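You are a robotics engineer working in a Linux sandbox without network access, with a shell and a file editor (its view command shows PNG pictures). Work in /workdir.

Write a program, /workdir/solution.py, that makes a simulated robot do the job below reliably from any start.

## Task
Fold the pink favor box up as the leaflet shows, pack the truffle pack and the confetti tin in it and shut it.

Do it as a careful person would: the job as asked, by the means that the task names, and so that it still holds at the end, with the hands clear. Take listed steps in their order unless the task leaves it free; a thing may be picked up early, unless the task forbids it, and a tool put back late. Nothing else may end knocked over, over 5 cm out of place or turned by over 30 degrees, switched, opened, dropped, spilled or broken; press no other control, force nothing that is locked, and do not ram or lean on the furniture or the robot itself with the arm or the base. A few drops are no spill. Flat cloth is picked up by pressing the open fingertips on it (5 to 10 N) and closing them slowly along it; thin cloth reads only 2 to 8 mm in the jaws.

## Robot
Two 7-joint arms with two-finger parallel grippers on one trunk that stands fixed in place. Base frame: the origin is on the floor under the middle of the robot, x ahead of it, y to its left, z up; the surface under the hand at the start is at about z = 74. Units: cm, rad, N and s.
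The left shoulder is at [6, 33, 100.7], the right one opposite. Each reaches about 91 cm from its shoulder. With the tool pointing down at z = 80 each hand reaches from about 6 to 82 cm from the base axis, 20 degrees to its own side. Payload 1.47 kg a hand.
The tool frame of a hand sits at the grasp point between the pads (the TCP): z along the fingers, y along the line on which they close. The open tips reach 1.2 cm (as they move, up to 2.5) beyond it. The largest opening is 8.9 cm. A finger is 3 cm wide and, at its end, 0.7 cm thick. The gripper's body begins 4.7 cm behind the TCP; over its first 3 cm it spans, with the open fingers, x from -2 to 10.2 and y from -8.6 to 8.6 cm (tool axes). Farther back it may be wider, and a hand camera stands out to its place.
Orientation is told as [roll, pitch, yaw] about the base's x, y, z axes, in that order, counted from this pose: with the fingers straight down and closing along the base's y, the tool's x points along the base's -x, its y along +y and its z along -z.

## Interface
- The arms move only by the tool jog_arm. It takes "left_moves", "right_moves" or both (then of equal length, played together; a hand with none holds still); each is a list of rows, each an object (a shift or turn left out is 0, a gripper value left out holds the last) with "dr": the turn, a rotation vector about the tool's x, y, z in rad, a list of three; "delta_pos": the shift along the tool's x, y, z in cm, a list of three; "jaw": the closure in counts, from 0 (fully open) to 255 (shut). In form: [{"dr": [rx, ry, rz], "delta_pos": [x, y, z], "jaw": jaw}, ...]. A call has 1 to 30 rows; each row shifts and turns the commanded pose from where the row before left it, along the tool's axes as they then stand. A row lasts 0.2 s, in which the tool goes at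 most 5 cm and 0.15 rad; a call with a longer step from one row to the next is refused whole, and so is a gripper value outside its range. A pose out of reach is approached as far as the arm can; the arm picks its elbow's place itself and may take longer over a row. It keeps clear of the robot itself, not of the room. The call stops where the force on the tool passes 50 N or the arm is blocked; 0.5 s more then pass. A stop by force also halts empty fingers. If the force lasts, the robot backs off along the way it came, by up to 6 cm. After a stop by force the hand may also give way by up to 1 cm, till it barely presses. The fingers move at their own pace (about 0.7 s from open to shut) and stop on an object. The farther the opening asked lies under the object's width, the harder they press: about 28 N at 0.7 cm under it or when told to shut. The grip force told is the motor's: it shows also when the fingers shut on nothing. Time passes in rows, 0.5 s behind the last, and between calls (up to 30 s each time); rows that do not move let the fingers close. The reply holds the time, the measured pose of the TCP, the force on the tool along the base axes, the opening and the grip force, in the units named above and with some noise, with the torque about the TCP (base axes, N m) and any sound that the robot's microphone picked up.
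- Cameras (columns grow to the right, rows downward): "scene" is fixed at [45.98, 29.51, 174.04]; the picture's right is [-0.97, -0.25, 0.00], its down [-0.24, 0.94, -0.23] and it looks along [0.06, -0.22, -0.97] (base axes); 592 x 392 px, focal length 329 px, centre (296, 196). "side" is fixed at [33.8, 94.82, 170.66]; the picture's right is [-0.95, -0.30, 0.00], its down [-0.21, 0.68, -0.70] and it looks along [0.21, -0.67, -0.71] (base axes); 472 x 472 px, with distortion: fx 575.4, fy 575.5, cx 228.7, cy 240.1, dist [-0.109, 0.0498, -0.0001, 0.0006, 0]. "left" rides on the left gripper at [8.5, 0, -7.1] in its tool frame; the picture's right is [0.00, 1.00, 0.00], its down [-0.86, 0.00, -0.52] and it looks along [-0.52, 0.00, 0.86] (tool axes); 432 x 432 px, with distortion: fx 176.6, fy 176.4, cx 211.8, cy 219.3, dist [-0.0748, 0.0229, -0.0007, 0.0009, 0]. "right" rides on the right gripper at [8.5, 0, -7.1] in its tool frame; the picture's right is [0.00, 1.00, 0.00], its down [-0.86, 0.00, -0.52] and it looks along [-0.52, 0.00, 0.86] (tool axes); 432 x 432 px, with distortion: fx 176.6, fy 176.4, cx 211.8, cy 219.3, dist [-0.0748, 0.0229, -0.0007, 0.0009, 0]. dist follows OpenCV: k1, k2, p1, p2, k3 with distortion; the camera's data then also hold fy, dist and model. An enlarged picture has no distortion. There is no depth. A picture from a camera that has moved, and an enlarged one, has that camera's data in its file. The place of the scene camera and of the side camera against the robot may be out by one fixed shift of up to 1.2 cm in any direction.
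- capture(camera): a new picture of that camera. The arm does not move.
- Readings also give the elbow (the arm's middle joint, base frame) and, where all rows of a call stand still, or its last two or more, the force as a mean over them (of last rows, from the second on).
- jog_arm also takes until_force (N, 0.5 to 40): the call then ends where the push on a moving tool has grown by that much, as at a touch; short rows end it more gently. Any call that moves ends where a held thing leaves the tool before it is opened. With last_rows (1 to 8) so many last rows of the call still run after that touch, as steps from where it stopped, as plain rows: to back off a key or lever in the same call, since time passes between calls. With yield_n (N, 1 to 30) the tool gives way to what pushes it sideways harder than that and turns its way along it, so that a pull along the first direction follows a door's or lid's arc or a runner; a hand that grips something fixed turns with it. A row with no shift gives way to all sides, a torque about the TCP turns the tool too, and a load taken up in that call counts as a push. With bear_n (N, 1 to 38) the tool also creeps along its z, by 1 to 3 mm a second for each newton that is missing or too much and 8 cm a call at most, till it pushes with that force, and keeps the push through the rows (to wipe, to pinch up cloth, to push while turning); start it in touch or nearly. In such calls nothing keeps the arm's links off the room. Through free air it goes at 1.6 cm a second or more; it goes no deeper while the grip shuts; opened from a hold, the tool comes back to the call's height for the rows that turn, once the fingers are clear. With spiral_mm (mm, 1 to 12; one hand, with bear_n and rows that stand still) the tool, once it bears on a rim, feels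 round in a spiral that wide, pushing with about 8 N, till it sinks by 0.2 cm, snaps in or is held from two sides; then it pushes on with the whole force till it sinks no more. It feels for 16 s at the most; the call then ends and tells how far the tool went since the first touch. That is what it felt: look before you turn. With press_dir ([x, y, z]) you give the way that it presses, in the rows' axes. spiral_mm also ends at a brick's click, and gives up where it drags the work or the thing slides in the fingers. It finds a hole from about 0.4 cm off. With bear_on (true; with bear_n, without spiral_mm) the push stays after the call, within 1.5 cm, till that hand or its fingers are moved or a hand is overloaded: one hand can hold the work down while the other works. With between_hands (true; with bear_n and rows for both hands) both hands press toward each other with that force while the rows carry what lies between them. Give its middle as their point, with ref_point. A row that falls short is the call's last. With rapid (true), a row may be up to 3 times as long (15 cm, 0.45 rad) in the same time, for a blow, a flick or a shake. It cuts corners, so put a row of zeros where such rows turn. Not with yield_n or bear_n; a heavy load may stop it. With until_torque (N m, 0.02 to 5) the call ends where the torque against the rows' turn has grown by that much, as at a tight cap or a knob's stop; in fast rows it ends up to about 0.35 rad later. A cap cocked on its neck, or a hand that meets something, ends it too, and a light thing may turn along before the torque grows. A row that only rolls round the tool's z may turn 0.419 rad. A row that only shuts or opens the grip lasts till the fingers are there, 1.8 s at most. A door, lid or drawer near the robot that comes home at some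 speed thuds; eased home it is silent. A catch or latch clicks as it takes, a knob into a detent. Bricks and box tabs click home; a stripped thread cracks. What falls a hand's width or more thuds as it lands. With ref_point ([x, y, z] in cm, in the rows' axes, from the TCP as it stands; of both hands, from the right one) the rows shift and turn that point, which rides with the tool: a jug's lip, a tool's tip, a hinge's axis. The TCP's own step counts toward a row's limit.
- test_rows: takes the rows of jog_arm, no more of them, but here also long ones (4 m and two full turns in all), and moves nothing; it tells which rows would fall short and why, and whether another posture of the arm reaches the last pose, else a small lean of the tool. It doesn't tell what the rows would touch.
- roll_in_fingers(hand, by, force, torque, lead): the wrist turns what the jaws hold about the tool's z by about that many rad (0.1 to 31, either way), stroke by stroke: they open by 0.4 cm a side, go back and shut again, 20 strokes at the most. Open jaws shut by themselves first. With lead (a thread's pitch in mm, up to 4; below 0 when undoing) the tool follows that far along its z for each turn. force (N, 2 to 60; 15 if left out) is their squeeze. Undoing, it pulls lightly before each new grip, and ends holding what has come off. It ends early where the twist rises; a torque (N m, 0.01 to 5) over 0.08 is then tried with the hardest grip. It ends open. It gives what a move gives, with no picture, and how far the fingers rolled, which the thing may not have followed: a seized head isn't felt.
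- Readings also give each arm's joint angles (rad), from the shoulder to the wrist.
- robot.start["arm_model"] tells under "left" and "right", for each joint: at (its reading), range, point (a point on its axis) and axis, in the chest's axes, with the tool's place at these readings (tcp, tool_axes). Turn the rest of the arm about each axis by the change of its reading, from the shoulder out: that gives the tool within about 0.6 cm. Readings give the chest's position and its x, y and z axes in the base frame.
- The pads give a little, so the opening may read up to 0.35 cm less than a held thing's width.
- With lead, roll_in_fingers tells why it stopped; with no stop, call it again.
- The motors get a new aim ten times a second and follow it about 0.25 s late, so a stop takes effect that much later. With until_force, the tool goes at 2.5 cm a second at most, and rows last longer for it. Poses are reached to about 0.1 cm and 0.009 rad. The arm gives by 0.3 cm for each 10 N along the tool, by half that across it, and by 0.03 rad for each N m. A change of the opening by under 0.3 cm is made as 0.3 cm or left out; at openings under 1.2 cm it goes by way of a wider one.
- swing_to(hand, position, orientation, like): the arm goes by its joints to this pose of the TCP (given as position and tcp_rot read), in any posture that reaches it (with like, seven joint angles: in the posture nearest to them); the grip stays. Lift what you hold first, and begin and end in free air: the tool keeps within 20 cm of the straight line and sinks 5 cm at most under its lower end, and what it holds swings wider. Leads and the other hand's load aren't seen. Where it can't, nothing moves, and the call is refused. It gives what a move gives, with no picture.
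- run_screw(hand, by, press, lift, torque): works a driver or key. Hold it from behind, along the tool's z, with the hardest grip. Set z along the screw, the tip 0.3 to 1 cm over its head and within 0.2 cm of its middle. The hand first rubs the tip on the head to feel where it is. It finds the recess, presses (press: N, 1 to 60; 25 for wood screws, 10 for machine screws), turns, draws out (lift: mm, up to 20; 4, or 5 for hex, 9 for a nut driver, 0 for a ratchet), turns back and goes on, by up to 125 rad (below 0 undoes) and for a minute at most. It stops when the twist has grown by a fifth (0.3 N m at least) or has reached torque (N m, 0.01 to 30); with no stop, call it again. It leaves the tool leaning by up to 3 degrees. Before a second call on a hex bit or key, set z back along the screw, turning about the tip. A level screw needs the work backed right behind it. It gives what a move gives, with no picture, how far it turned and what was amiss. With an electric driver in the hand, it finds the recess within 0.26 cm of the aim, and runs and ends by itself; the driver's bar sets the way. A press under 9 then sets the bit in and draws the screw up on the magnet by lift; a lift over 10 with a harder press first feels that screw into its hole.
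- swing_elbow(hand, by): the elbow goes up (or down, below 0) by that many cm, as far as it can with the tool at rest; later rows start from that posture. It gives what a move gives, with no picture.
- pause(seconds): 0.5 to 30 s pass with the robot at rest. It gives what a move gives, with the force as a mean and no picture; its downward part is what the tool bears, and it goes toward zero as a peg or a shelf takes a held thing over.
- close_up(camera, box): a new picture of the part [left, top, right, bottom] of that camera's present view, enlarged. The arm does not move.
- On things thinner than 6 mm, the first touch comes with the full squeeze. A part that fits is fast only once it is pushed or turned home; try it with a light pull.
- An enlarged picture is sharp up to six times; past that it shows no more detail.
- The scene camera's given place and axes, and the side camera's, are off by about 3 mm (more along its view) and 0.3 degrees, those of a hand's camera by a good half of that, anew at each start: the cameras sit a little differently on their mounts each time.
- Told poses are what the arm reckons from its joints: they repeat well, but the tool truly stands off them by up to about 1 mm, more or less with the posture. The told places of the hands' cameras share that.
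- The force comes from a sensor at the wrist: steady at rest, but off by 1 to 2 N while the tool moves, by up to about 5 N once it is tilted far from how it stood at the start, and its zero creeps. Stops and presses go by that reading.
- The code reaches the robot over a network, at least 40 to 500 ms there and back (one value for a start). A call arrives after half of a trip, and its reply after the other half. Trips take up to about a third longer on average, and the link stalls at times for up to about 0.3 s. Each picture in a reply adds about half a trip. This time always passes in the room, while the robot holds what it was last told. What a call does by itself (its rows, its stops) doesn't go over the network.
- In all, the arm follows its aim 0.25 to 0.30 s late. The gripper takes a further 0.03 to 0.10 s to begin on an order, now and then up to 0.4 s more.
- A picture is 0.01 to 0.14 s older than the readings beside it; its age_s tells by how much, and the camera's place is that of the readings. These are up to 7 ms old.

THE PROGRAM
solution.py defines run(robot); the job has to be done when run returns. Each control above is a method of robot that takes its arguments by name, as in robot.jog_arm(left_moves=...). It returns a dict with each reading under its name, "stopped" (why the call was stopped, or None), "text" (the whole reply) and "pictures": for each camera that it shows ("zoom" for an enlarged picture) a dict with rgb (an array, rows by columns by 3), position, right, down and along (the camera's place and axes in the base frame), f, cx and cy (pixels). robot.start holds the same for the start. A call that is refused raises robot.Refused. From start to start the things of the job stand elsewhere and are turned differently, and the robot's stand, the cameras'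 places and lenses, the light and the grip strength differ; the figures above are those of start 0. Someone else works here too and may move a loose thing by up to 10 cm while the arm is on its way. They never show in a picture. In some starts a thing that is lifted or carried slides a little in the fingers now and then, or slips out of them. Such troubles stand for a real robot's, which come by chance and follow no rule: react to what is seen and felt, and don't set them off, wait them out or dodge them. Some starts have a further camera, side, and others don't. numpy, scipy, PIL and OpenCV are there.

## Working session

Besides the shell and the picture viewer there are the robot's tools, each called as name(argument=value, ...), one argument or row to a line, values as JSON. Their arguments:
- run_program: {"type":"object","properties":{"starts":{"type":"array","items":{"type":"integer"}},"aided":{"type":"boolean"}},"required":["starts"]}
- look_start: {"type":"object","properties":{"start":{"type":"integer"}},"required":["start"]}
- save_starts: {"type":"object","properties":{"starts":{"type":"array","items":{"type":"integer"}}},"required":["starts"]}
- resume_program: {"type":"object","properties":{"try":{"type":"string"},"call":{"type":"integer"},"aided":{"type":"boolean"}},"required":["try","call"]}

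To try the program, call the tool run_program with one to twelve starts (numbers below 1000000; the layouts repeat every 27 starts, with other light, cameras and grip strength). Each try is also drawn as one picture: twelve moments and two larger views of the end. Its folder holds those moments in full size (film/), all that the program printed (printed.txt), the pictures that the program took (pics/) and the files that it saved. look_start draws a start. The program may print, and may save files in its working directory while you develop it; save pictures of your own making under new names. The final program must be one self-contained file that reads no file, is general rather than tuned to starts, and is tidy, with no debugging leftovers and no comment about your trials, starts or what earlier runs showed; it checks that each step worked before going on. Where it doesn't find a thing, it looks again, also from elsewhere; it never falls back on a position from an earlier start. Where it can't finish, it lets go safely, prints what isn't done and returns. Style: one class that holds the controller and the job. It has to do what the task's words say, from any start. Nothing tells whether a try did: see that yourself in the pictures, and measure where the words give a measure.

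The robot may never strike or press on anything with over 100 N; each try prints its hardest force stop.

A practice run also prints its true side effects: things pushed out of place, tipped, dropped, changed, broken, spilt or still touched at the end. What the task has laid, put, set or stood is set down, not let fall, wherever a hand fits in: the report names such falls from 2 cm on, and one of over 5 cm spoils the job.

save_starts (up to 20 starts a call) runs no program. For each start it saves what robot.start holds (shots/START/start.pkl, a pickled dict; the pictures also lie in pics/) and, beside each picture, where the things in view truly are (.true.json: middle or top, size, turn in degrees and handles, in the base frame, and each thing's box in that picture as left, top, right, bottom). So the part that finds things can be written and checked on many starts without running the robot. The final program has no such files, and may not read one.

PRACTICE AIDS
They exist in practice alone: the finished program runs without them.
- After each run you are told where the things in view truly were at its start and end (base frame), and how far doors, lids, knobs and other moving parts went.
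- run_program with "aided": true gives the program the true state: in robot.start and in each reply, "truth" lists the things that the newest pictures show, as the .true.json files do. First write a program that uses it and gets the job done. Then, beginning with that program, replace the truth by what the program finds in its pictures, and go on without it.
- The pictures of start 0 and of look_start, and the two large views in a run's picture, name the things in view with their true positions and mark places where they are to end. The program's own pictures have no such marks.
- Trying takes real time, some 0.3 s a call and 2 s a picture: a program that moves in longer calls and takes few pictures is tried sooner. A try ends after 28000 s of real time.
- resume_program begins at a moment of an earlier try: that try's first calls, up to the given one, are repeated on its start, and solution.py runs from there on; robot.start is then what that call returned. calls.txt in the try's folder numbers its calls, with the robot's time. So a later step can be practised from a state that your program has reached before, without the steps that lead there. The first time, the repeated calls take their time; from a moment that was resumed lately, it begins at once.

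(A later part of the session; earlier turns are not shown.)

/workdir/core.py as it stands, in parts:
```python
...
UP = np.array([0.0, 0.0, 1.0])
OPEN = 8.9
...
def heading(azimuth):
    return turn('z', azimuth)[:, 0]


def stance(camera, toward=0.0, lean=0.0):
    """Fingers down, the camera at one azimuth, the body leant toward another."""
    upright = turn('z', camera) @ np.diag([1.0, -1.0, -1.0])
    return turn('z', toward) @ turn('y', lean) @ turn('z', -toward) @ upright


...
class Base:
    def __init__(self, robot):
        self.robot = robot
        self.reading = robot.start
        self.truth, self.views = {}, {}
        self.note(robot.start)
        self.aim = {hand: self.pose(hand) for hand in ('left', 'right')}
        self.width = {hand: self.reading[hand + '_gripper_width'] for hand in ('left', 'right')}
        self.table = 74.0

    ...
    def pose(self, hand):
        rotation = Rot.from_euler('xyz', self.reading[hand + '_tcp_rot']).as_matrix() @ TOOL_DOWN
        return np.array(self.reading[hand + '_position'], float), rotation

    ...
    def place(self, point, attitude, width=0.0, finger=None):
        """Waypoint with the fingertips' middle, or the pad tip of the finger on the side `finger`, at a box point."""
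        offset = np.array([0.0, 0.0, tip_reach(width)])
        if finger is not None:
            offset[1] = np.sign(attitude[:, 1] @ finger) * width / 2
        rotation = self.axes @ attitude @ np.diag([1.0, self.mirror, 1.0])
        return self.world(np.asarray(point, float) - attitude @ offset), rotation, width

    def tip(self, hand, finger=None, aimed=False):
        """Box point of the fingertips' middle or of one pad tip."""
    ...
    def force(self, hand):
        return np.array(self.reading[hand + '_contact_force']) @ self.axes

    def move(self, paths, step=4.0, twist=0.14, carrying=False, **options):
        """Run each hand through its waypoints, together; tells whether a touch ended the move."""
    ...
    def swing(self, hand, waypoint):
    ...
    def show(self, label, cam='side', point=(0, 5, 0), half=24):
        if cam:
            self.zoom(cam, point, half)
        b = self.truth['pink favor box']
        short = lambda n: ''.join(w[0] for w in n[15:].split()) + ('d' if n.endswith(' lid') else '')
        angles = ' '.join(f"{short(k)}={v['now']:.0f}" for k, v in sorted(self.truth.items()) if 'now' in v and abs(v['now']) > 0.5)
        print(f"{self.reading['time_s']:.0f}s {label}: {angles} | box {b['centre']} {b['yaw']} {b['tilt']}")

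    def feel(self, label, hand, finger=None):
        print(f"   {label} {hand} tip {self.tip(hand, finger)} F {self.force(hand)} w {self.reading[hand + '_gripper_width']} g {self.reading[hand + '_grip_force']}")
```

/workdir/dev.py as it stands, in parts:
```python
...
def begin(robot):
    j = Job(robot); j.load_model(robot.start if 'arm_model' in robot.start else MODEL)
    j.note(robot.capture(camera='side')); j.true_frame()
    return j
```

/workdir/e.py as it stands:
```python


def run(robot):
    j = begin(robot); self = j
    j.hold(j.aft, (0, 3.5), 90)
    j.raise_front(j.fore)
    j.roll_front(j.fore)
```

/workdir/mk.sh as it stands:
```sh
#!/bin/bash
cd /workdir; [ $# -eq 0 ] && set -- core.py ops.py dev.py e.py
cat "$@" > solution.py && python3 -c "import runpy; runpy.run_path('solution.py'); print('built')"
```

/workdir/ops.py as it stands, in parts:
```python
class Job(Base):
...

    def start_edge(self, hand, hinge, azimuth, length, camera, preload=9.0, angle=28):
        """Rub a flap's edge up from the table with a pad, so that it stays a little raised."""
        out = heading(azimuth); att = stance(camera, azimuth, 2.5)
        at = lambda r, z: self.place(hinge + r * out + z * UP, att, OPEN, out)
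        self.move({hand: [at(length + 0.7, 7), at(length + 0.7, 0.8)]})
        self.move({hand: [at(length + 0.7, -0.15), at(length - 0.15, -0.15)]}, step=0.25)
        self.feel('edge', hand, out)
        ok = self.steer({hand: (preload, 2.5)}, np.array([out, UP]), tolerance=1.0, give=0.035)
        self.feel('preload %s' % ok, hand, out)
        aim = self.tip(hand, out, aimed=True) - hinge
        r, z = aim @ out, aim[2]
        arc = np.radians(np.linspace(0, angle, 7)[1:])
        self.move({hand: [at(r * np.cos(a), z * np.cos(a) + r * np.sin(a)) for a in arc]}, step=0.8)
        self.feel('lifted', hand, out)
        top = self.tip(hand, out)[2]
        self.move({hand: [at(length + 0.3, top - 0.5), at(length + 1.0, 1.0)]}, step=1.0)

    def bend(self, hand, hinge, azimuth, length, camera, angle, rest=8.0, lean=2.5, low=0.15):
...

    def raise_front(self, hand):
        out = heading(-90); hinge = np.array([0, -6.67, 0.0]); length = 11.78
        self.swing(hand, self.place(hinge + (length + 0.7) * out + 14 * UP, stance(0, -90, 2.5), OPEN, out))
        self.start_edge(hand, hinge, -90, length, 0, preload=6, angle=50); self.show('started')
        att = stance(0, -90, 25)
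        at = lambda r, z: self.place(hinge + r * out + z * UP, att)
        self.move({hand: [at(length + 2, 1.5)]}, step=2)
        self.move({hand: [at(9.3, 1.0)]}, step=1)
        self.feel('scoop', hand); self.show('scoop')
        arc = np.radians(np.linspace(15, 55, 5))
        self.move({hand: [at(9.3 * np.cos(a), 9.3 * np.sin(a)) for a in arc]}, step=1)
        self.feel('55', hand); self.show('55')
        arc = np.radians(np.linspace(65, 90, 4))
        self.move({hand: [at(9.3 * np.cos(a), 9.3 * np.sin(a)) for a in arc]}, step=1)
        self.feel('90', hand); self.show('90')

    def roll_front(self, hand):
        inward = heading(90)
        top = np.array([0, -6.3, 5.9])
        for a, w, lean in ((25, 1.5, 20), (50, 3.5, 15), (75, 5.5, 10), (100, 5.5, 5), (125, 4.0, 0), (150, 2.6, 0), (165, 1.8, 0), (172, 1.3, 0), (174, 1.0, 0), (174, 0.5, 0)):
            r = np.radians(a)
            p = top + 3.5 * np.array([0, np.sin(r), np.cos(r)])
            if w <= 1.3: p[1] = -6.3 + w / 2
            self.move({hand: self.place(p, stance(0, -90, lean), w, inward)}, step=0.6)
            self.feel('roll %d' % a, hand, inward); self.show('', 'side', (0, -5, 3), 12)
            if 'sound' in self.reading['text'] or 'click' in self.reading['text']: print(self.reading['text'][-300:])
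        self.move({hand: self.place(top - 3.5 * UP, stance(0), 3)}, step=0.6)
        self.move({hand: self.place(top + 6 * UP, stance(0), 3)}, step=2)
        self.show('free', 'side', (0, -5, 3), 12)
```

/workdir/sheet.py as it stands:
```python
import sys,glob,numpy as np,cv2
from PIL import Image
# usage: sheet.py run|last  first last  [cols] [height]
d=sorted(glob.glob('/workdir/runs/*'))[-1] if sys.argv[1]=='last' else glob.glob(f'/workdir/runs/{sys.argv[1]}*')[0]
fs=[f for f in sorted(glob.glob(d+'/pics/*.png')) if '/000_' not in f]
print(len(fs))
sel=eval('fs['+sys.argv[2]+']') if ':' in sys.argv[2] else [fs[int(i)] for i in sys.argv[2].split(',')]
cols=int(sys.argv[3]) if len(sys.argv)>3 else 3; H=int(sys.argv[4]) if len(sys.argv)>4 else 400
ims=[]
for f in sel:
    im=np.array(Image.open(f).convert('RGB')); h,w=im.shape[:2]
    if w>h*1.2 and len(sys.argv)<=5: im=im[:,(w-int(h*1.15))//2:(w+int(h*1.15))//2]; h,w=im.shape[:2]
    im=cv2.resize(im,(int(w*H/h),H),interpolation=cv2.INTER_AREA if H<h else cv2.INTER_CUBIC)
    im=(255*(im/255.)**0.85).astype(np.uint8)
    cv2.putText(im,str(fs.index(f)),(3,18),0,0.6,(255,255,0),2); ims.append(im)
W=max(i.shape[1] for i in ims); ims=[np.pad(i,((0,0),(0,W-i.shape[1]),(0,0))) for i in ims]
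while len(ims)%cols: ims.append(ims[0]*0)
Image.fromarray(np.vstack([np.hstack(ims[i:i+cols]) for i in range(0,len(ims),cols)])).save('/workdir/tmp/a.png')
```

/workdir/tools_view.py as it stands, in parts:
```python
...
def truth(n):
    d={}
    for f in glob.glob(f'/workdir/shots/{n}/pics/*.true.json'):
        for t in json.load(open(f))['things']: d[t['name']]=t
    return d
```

resume_program(
  try="020_start20",
  call=178,
  aided=true,
)

```text
start 20: the program ran to its end; ended at 364 s after 49 calls; force stops 0; side effects: favor is still touched; favor inner is still touched; picture: runs/024_start20/film.png
truly, at the start (base frame, cm): pink favor box middle [56.3, -4.6, 74.1], turned 0.0 degrees; truffle pack middle [54.7, -32.8, 74.9], turned 177.0 degrees; pink favor box inside top [56.3, -4.5, 74.3], turned 0.0 degrees; confetti tin middle [70.2, 27.6, 74.9], turned -93.0 degrees; pink favor box left front ear middle [44.8, -13.9, 74.1], turned to -0.0 degrees (shut 90.0, open 0.0); pink favor box inner wall middle [56.3, -20.5, 74.1], turned to -0.0 degrees (shut 90.0, open 0.0); pink favor box wall top middle [56.3, -17.4, 74.1], turned to -0.0 degrees (shut 90.0, open 0.0); pink favor box front wall middle [56.3, -14.2, 74.1], turned to -0.0 degrees (shut 90.0, open 0.0); pink favor box left side middle [44.8, -4.6, 74.1], turned to -0.0 degrees (shut 90.0, open 0.0); coupe glass middle [54.1, -41.7, 78.4], turned -90.0 degrees; pink favor box left back ear middle [44.8, 4.6, 74.1], turned to 0.0 degrees (shut 90.0, open 0.0); coupe glass middle [51.5, -51.5, 78.4], turned -90.0 degrees; pink favor box right front ear middle [67.8, -13.9, 74.1], turned to -0.0 degrees (shut 90.0, open 0.0); coupe glass middle [61.9, -48.1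, 78.4], turned -90.0 degrees; coupe glass middle [69.3, -41.2, 78.4], turned -90.0 degrees; pink favor box back wall middle [56.3, 4.9, 74.1], turned to -0.0 degrees (shut 90.0, open 0.0)
truly, at the end (base frame, cm): pink favor box middle [56.4, -4.4, 74.1], turned 0.0 degrees; truffle pack middle [54.7, -32.8, 74.9], turned 177.0 degrees; pink favor box inside top [56.4, -4.2, 74.3], turned 0.0 degrees; confetti tin middle [70.2, 27.6, 74.9], turned -93.0 degrees; pink favor box back wall middle [56.3, 5.1, 74.1], turned to 0.1 degrees (shut 90.0, open 0.0); pink favor box inner wall middle [56.4, -9.2, 83.1], turned to -12.3 degrees (shut 90.0, open 0.0); pink favor box wall top middle [56.4, -9.6, 80.0], turned to 3.6 degrees (shut 90.0, open 0.0); pink favor box left back ear middle [47.8, 2.2, 78.2], turned to 82.4 degrees (shut 90.0, open 0.0); pink favor box right back ear middle [65.0, 2.5, 78.2], turned to 79.5 degrees (shut 90.0, open 0.0); pink favor box front wall middle [56.4, -10.4, 76.9], turned to 104.0 degrees (shut 90.0, open 0.0); pink favor box right side middle [67.1, -4.3, 76.2], turned to 44.7 degrees (shut 90.0, open 0.0); pink favor box left side middle [45.7, -4.5, 76.2], turned to 45.0 degrees (shut 90.0, open 0.0); pink favor box left front ear middle [47.7, -9.8, 78.1], turned to 109.6 degrees (shut 90.0, open 0.0); pink favor box lid middle [56.3, 14.1, 74.2], turned to -0.0 degrees (shut 90.0, open 0.0); pink favor box right front ear middle [65.2, -9.7, 78.1], turned to 109.5 degrees (shut 90.0, open 0.0); pink favor box right lid wing middle [66.6, 14.5, 74.2], turned to 0.1 degrees (shut 90.0, open 0.0)
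truly, parts that move: pink favor box left front ear turns from 90 (shut) to 0 (open) degrees: -0 at the start, -0 to 159.7 on the way, 109.6 at the end; pink favor box inner wall turns from 90 (shut) to 0 (open) degrees: -0 at the start, -39.2 to 10.4 on the way, -12.3 at the end; pink favor box wall top turns from 90 (shut) to 0 (open) degrees: -0 at the start, -25.8 to 11.5 on the way, 3.6 at the end; pink favor box front wall turns from 90 (shut) to 0 (open) degrees: -0 at the start, -0 to 130.5 on the way, 104 at the end; pink favor box left side turns from 90 (shut) to 0 (open) degrees: -0 at the start, -0 to 70.6 on the way, 45 at the end; pink favor box left back ear turns from 90 (shut) to 0 (open) degrees: 0 at the start, 0 to 82.4 on the way, 82.4 at the end; pink favor box right front ear turns from 90 (shut) to 0 (open) degrees: -0 at the start, -0 to 159.7 on the way, 109.5 at the end; pink favor box back wall turns from 90 (shut) to 0 (open) degrees: -0 at the start, -1 to 0.1 on the way, 0.1 at the end
 tip [  0.05 -14.31   8.8 ] F [-0.9 -3.8  2.4] w 8.88 g 0.2
326s started: fw=13 lbe=82 lfe=81 ls=71 rbe=80 rfe=83 rs=69 | box [56.2, -4.9, 74.1] 0.0 0
   scoop right tip [  0.33 -16.51   1.09] F [ 2.4 -6.7 -0.4] w 0.0 g 21.9
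330s scoop: fw=41 iw=-39 lbe=82 lfe=81 ls=71 rbe=80 rfe=83 rs=69 wt=-26 | box [56.4, -4.3, 74.1] 0.0 0
   55 right tip [  0.22 -12.3    7.87] F [ 0.3 -4.2  3.9] w 0.0 g 21.8
334s 55: fw=85 iw=-39 lbe=82 lfe=88 ls=70 rbe=80 rfe=88 rs=68 wt=-22 | box [56.4, -4.4, 74.1] 0.0 0
   90 right tip [ 0.25 -6.93 10.22] F [-4.9 -5.3 14.9] w 0.0 g 21.9
337s 90: fw=110 iw=-32 lbe=82 lfe=151 ls=63 rbe=80 rfe=150 rs=63 wt=-12 | box [56.4, -4.4, 74.1] 0.0 0
   roll 25 right tip [ 0.28 -4.66 10.33] F [-5.2 -1.6 18.2] w 1.55 g 2.2
339s : fw=119 iw=-28 lbe=82 lfe=157 ls=52 rbe=80 rfe=158 rs=52 wt=-9 | box [56.4, -4.4, 74.1] 0.0 0
   roll 50 right tip [ 0.32 -2.67  9.96] F [-5.   4.  22.8] w 3.81 g 7.0
341s : fw=124 iw=-21 lbe=82 lfe=160 ls=44 rbe=80 rfe=159 rs=44 wt=-4 | box [56.4, -4.4, 74.1] 0.0 0
   roll 75 right tip [ 0.04 -2.96  6.88] F [-0.5 -2.2  1.4] w 5.48 g 0.0
344s : fw=123 iw=-8 lbe=82 lfe=146 ls=39 rbe=80 rfe=146 rs=39 wt=-1 | box [56.4, -4.4, 74.1] 0.0 0
   roll 100 right tip [ 0.12 -2.9   5.52] F [ 0.3 -1.6  4.2] w 5.51 g 0.1
346s : fw=126 iw=-7 lbe=82 lfe=152 ls=38 rbe=80 rfe=152 rs=38 wt=10 | box [56.4, -4.4, 74.1] 0.0 0
   roll 125 right tip [ 0.17 -3.28  4.48] F [-1.  -0.9  9. ] w 4.11 g 0.5
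348s : fw=128 iw=-14 lbe=82 lfe=151 ls=36 rbe=80 rfe=151 rs=36 wt=7 | box [56.4, -4.4, 74.1] 0.0 0
   roll 150 right tip [ 0.21 -3.51  4.35] F [-6.7  4.9 20.9] w 2.74 g 4.1
350s : fw=130 iw=-14 lbe=82 lfe=145 ls=28 rbe=80 rfe=145 rs=28 wt=5 | box [56.4, -4.4, 74.1] 0.0 0
   roll 165 right tip [-0.02 -5.6   2.42] F [-0.7 -2.4  0.2] w 1.7 g 0.2
352s : fw=126 iw=-12 lbe=82 lfe=142 ls=30 rbe=80 rfe=142 rs=30 wt=5 | box [56.4, -4.4, 74.1] 0.0 0
   roll 172 right tip [-0.01 -5.67  2.43] F [ 0.  -0.6  1. ] w 1.33 g 0.1
355s : fw=126 iw=-11 lbe=82 lfe=141 ls=32 rbe=80 rfe=141 rs=32 wt=5 | box [56.4, -4.4, 74.1] 0.0 0
   roll 174 right tip [-0.04 -5.84  2.35] F [-0.5 -0.9  0.8] w 1.0 g 0.1
357s : fw=125 iw=-11 lbe=82 lfe=141 ls=32 rbe=80 rfe=141 rs=32 wt=5 | box [56.4, -4.4, 74.1] 0.0 0
   roll 174 right tip [-0.06 -6.13  2.37] F [-0.1 -0.6  1. ] w 0.41 g 0.1
359s : fw=124 iw=-11 lbe=82 lfe=140 ls=33 rbe=80 rfe=140 rs=33 wt=5 | box [56.4, -4.4, 74.1] 0.0 0
364s free: fw=104 iw=-12 lbe=82 lfe=110 ls=45 rbe=80 rfe=110 rs=45 wt=4 | box [56.4, -4.4, 74.1] 0.0 0
```

```bash
cd /workdir
python3 - <<'EOF'
s=open('ops.py').read()
s=s.replace("def start_edge(self, hand, hinge, azimuth, length, camera, preload=9.0, angle=28):","def start_edge(self, hand, hinge, azimuth, length, camera, preload=9.0, angle=28, then=()):")
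s=s.replace("""        top = self.tip(hand, out)[2]
        self.move({hand: [at(length + 0.3, top - 0.5), at(length + 1.0, 1.0)]}, step=1.0)
""","""        for p in then:
            self.show('', 'scene', (0, -14, 0), 12)
            self.move({hand: at(p[0] * r / length, p[1] * r / length)}, step=0.5)
            self.feel('curl', hand, out)
        if then: self.show('', 'scene', (0, -14, 0), 12)
        top = self.tip(hand, out)[2]
        self.move({hand: [at(length + 0.3, top - 0.5), at(length + 1.0, 1.0)]}, step=1.0)
""")
a=s.index('    def raise_front('); b=s.index('    def roll_front(')
s=s[:a]+'''    def raise_front(self, hand):
        out = heading(-90); hinge = np.array([0, -6.67, 0.0]); length = 11.78
        self.swing(hand, self.place(hinge + (length + 0.7) * out + 14 * UP, stance(0, -90, 2.5), OPEN, out))
        self.start_edge(hand, hinge, -90, length, 0, preload=6, angle=48, then=((8.2, 7.6), (8.4, 6.6), (8.3, 6.0))); self.show('started')
        att = stance(0, -90, 30)
        at = lambda r, z: self.place(hinge + r * out + z * UP, att, 1.5, -out)
        self.move({hand: [at(length + 2, 1.8)]}, step=2)
        for p in ((11.5, 1.8), (9.8, 3.4), (7.5, 5.5), (4.5, 7.5), (1.5, 8.6)):
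            self.move({hand: at(*p)}, step=0.8)
            self.feel('push', hand, -out); self.show('', 'side', (0, -8, 3), 12)

'''+s[b:]
s=s.replace("((25, 1.5, 20), (50, 3.5, 15), (75, 5.5, 10), (100, 5.5, 5), (125, 4.0, 0), (150, 2.6, 0), (165, 1.8, 0), (172, 1.3, 0), (174, 1.0, 0), (174, 0.5, 0))","((15, 3, 30), (45, 4.5, 30), (75, 5.0, 25), (100, 4.4, 15), (125, 3.4, 5), (150, 2.3, 0), (165, 1.6, 0), (174, 1.0, 0), (174, 0.5, 0))").replace("p = top + 3.5 *","p = top + 3.2 *")
open('ops.py','w').write(s)
s=open('core.py').read()
s=s.replace("if 'now' in v and abs(v['now']) > 0.5)","if 'now' in v and abs(v['now'] - self.shown.get(k, 0)) > 0.9)\n        self.shown.update({k: v['now'] for k, v in self.truth.items() if 'now' in v and abs(v['now'] - self.shown.get(k, 0)) > 0.9})")
s=s.replace("self.truth, self.views = {}, {}","self.truth, self.views, self.shown = {}, {}, {}")
open('core.py','w').write(s)
EOF
./mk.sh
```

```text
built
```

resume_program(
  try="020_start20",
  call=178,
  aided=true,
)

```text
start 20: the program crashed; ended at 359 s after 49 calls; force stops 1, the hardest at 53 N; side effects: favor is still touched; favor inner is still touched; favor right back ear is still touched; picture: runs/025_start20/film.png
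truly, at the start (base frame, cm): pink favor box middle [56.3, -4.6, 74.1], turned 0.0 degrees; truffle pack middle [54.7, -32.8, 74.9], turned 177.0 degrees; pink favor box inside top [56.3, -4.5, 74.3], turned 0.0 degrees; confetti tin middle [70.2, 27.6, 74.9], turned -93.0 degrees; pink favor box left front ear middle [44.8, -13.9, 74.1], turned to -0.0 degrees (shut 90.0, open 0.0); pink favor box inner wall middle [56.3, -20.5, 74.1], turned to -0.0 degrees (shut 90.0, open 0.0); pink favor box wall top middle [56.3, -17.4, 74.1], turned to -0.0 degrees (shut 90.0, open 0.0); pink favor box front wall middle [56.3, -14.2, 74.1], turned to -0.0 degrees (shut 90.0, open 0.0); pink favor box left side middle [44.8, -4.6, 74.1], turned to -0.0 degrees (shut 90.0, open 0.0); coupe glass middle [54.1, -41.7, 78.4], turned -90.0 degrees; pink favor box left back ear middle [44.8, 4.6, 74.1], turned to 0.0 degrees (shut 90.0, open 0.0); coupe glass middle [51.5, -51.5, 78.4], turned -90.0 degrees; pink favor box right front ear middle [67.8, -13.9, 74.1], turned to -0.0 degrees (shut 90.0, open 0.0); coupe glass middle [61.9, -48.1, 78.4], turned -90.0 degrees; coupe glass middle [69.3, -41.2, 78.4], turned -90.0 degrees; pink favor box back wall middle [56.3, 4.9, 74.1], turned to -0.0 degrees (shut 90.0, open 0.0)
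truly, at the end (base frame, cm): pink favor box middle [56.3, -4.9, 74.1], turned 1.0 degrees; truffle pack middle [54.7, -32.8, 74.9], turned 177.0 degrees; pink favor box inside top [56.3, -4.7, 74.3], turned 1.0 degrees; confetti tin middle [70.2, 27.6, 74.9], turned -93.0 degrees; pink favor box inner wall middle [56.4, -7.8, 80.4], turned to 32.5 degrees (shut 90.0, open 0.0); pink favor box wall top middle [56.4, -10.8, 80.0], turned to 49.6 degrees (shut 90.0, open 0.0); pink favor box back wall middle [56.2, 4.6, 74.2], turned to 0.0 degrees (shut 90.0, open 0.0); pink favor box front wall middle [56.4, -11.3, 77.0], turned to 94.4 degrees (shut 90.0, open 0.0); pink favor box right back ear middle [62.6, 2.0, 77.5], turned to 79.6 degrees (shut 90.0, open 0.0); pink favor box left back ear middle [50.0, 1.8, 77.5], turned to 82.4 degrees (shut 90.0, open 0.0); pink favor box right front ear middle [63.2, -9.5, 77.4], turned to 125.4 degrees (shut 90.0, open 0.0); pink favor box left front ear middle [49.6, -9.6, 77.4], turned to 124.9 degrees (shut 90.0, open 0.0); pink favor box right side middle [65.5, -4.8, 77.0], turned to 79.2 degrees (shut 90.0, open 0.0); pink favor box left side middle [47.1, -5.0, 77.0], turned to 79.4 degrees (shut 90.0, open 0.0); pink favor box lid middle [56.2, 13.6, 74.2], turned to -0.0 degrees (shut 90.0, open 0.0); pink favor box right lid wing middle [66.5, 14.0, 74.2], turned to 0.1 degrees (shut 90.0, open 0.0)
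truly, parts that move: pink favor box left front ear turns from 90 (shut) to 0 (open) degrees: -0 at the start, -0 to 128.1 on the way, 124.9 at the end; pink favor box inner wall turns from 90 (shut) to 0 (open) degrees: -0 at the start, -1.1 to 41.6 on the way, 32.5 at the end; pink favor box wall top turns from 90 (shut) to 0 (open) degrees: -0 at the start, -1.5 to 57.8 on the way, 49.6 at the end; pink favor box front wall turns from 90 (shut) to 0 (open) degrees: -0 at the start, -0 to 95.7 on the way, 94.4 at the end; pink favor box left side turns from 90 (shut) to 0 (open) degrees: -0 at the start, -0 to 80 on the way, 79.4 at the end; pink favor box left back ear turns from 90 (shut) to 0 (open) degrees: 0 at the start, 0 to 82.4 on the way, 82.4 at the end; pink favor box right front ear turns from 90 (shut) to 0 (open) degrees: -0 at the start, -0 to 130 on the way, 125.4 at the end; pink favor box back wall turns from 90 (shut) to 0 (open) degrees: -0 at the start, -1 to -0 on the way, 0 at the end
curl right tip [  0.05 -15.11   6.04] F [-0.3 -4.1  2.1] w 8.88 g 0.5
326s : fw=35 | box [56.2, -5.0, 74.1] 0.0 0
330s started: fw=15 iw=1 wt=1 | box [56.2, -5.0, 74.1] 0.0 0
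   push right tip [ -0.04 -18.39   1.91] F [-1.4 -3.1  0.7] w 1.52 g 0.0
334s : fw=13 iw=-1 wt=-1 | box [56.2, -5.0, 74.1] 0.0 0
   push right tip [ -0.   -16.77   3.51] F [-2.  -5.3  1.2] w 1.66 g 0.1
336s : fw=18 iw=1 wt=2 | box [56.2, -5.0, 74.1] 0.0 0
   push right tip [  0.13 -14.6    5.98] F [-2.9 -7.8  5.1] w 1.89 g 4.3
339s : fw=17 iw=16 wt=20 | box [56.3, -4.9, 74.1] 0.0 0
   push right tip [  0.11 -11.21   7.89] F [-0.8 -2.3  3.1] w 1.89 g 3.8
342s : fw=24 iw=18 wt=45 | box [56.3, -4.9, 74.1] 0.0 0
   push right tip [-0.01 -8.19  8.79] F [ 0.7 -1.9  1.2] w 1.63 g 0.0
344s : fw=41 wt=58 | box [56.3, -4.9, 74.1] 0.0 0
   roll 15 right tip [-0.07 -5.43  9.09] F [-0.9 -1.5  0.3] w 3.03 g 0.2
346s : fw=70 iw=13 wt=52 | box [56.3, -4.9, 74.1] 0.0 0
   roll 45 right tip [-0.01 -3.88  8.56] F [-1.4 -0.1  4.3] w 4.59 g 1.6
349s : fw=79 iw=15 lfe=93 rfe=94 wt=54 | box [56.3, -4.9, 74.1] 0.0 0
   roll 75 right tip [ 0.08 -2.79  7.58] F [-1.6  2.6  8.9] w 5.07 g 4.9
351s : fw=88 iw=19 lfe=110 ls=73 rfe=112 rs=72 wt=55 | box [56.3, -4.9, 74.1] 0.0 0
   roll 100 right tip [ 0.12 -2.12  6.75] F [-2.8  7.4 15.7] w 4.66 g 7.6
353s : fw=95 iw=22 lfe=126 ls=78 rfe=127 rs=77 | box [56.3, -4.9, 74.1] 0.0 0
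   roll 125 right tip [ 0.15 -2.26  6.45] F [-9.7  5.5 31.5] w 3.81 g 12.0
355s : iw=40 lfe=127 ls=79 rfe=129 rs=79 wt=43 | box [56.3, -4.9, 74.1] 0.0 0
   roll 150 right tip [ 0.3  -2.65  6.37] F [-13.7   5.9  45.2] w 3.11 g 18.2
357s : iw=42 rfe=130 rs=80 | box [56.3, -4.9, 74.1] 0.0 0
Traceback (most recent call last):
  File "solution.py", line 388, in run
    j.roll_front(j.fore)
    ~~~~~~~~~~~~^^^^^^^^
  File "solution.py", line 368, in roll_front
    self.move({hand: self.place(p, stance(0, -90, lean), w, inward)}, step=0.6)
    ~~~~~~~~~^^^^^^^^^^^^^^^^^^^^^^^^^^^^^^^^^^^^^^^^^^^^^^^^^^^^^^^^^^^^^^^^^^
  File "solution.py", line 145, in move
    raise Trouble('the arm was ' + stop)
<run_path>.Trouble: the arm was stopped in row 1 (right hand): the force on the tool passed its limit at 53 N (the readings are from after the stop); the commanded pose is now the measured one
```

```bash
cd /workdir && head -14 runs/025_start20/printed.txt | cut -c1-170; python3 sheet.py last 9:15 3 400
```

```text
   hold left tip [0.14 3.44 1.38] F [-0.9  0.5 24.9] w 0.0 g 21.0
   edge right tip [  0.02 -18.66   0.01] F [-0.4 -4.6  2.4] w 8.88 g 0.5
   preload True right tip [  0.01 -18.68   0.03] F [-1.6 -6.   3.2] w 8.92 g 0.0
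   lifted right tip [ -0.03 -14.63   8.55] F [-0.9 -3.2  1.6] w 8.88 g 0.4
319s : fw=37 iw=11 lbe=82 lfe=81 ls=71 rbe=80 rfe=83 rs=69 wt=12 | box [56.2, -5.0, 74.1] 0.0 0
   curl right tip [  0.05 -14.95   7.66] F [-0.1 -3.5  2.5] w 8.88 g 0.0
322s : fw=34 iw=12 | box [56.2, -5.0, 74.1] 0.0 0
   curl right tip [  0.04 -15.18   6.62] F [ 0.1 -3.6  2.1] w 8.88 g 0.2
324s : iw=10 wt=11 | box [56.2, -5.0, 74.1] 0.0 0
   curl right tip [  0.05 -15.11   6.04] F [-0.3 -4.1  2.1] w 8.88 g 0.5
326s : fw=35 | box [56.2, -5.0, 74.1] 0.0 0
330s started: fw=15 iw=1 wt=1 | box [56.2, -5.0, 74.1] 0.0 0
   push right tip [ -0.04 -18.39   1.91] F [-1.4 -3.1  0.7] w 1.52 g 0.0
334s : fw=13 iw=-1 wt=-1 | box [56.2, -5.0, 74.1] 0.0 0
18
```

View /workdir/tmp/a.png

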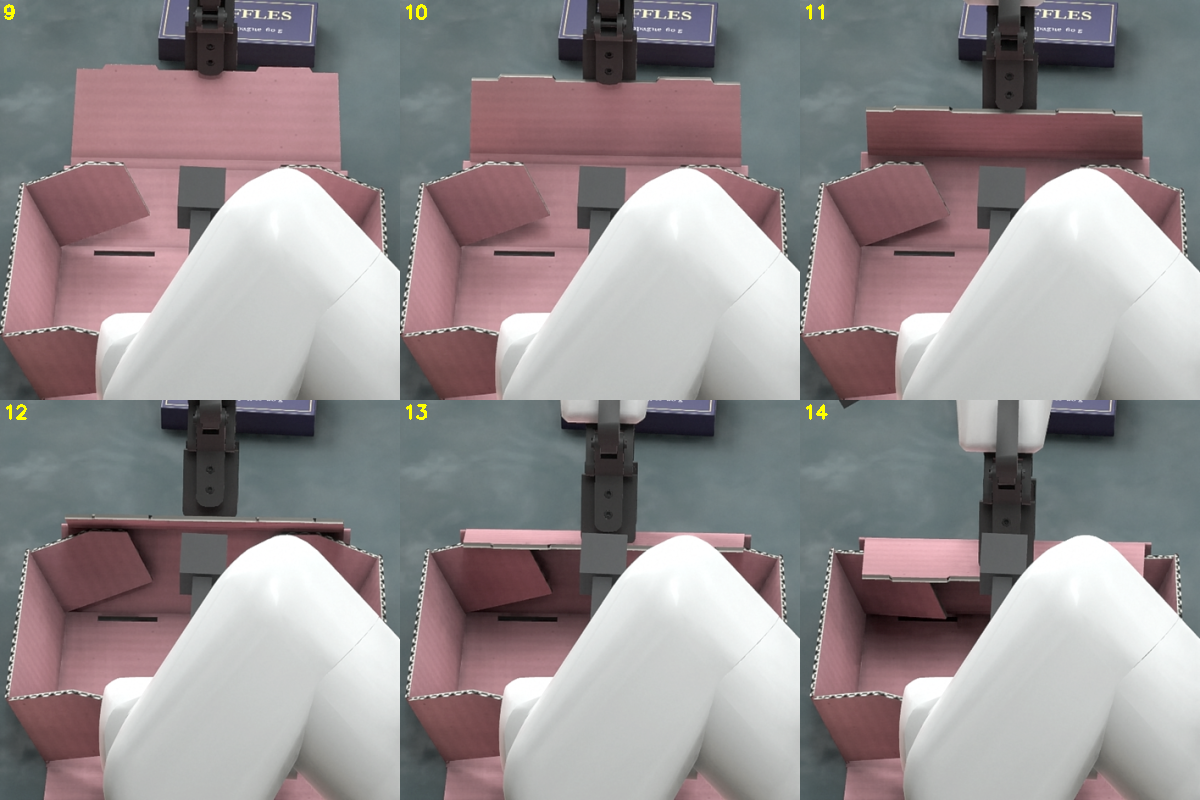

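```bash
cd /workdir
awk '$2>104 && $2<112' runs/020_start20/calls.txt
cat > e.py <<'EOF'


def run(robot):
    j = begin(robot); self = j
    hand = j.aft; out = heading(0); hinge = np.array([8.65, 0, 0]); att = stance(90, 0, 2.5)
    j.aim[j.fore] = j.pose(j.fore)
    polar = lambda a, r=4.6: self.place(hinge + (r * np.cos(np.radians(a)) + 0.15 * np.sin(np.radians(a)), 2.0, 0.15 + r * np.sin(np.radians(a)) - 0.15 * np.cos(np.radians(a))), att, OPEN, out)
    def free():
        j.move({hand: [polar(a) for a in (130, 110, 90, 70, 55)]}, step=1.5); j.show('free', 'side', (8, 0, 2), 10)
        j.move({hand: [polar(a) for a in (70, 90, 110, 130)]}, step=1.5)
    j.move({hand: polar(130)}); j.move({hand: polar(137)}, step=0.3); j.feel('137', hand, out); j.show('', 'side', (8, 0, 2), 10)
    free()
    j.move({hand: polar(137)}, step=0.3); robot.pause(seconds=30); j.show('dwell', 'side', (8, 0, 2), 10)
    free()
    for a in (145, 152, 159, 166, 173):
        j.move({hand: polar(a)}, step=0.3); j.feel('%d' % a, hand, out); j.show('', 'side', (8, 0, 2), 10)
        f = np.linalg.norm(j.force(hand))
        free()
        if f > 28: break
EOF
./mk.sh
```

```text
68 105.5 s jog_arm
69 105.9 s close_up
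70 109.7 s jog_arm
71 110.2 s close_up
built
```

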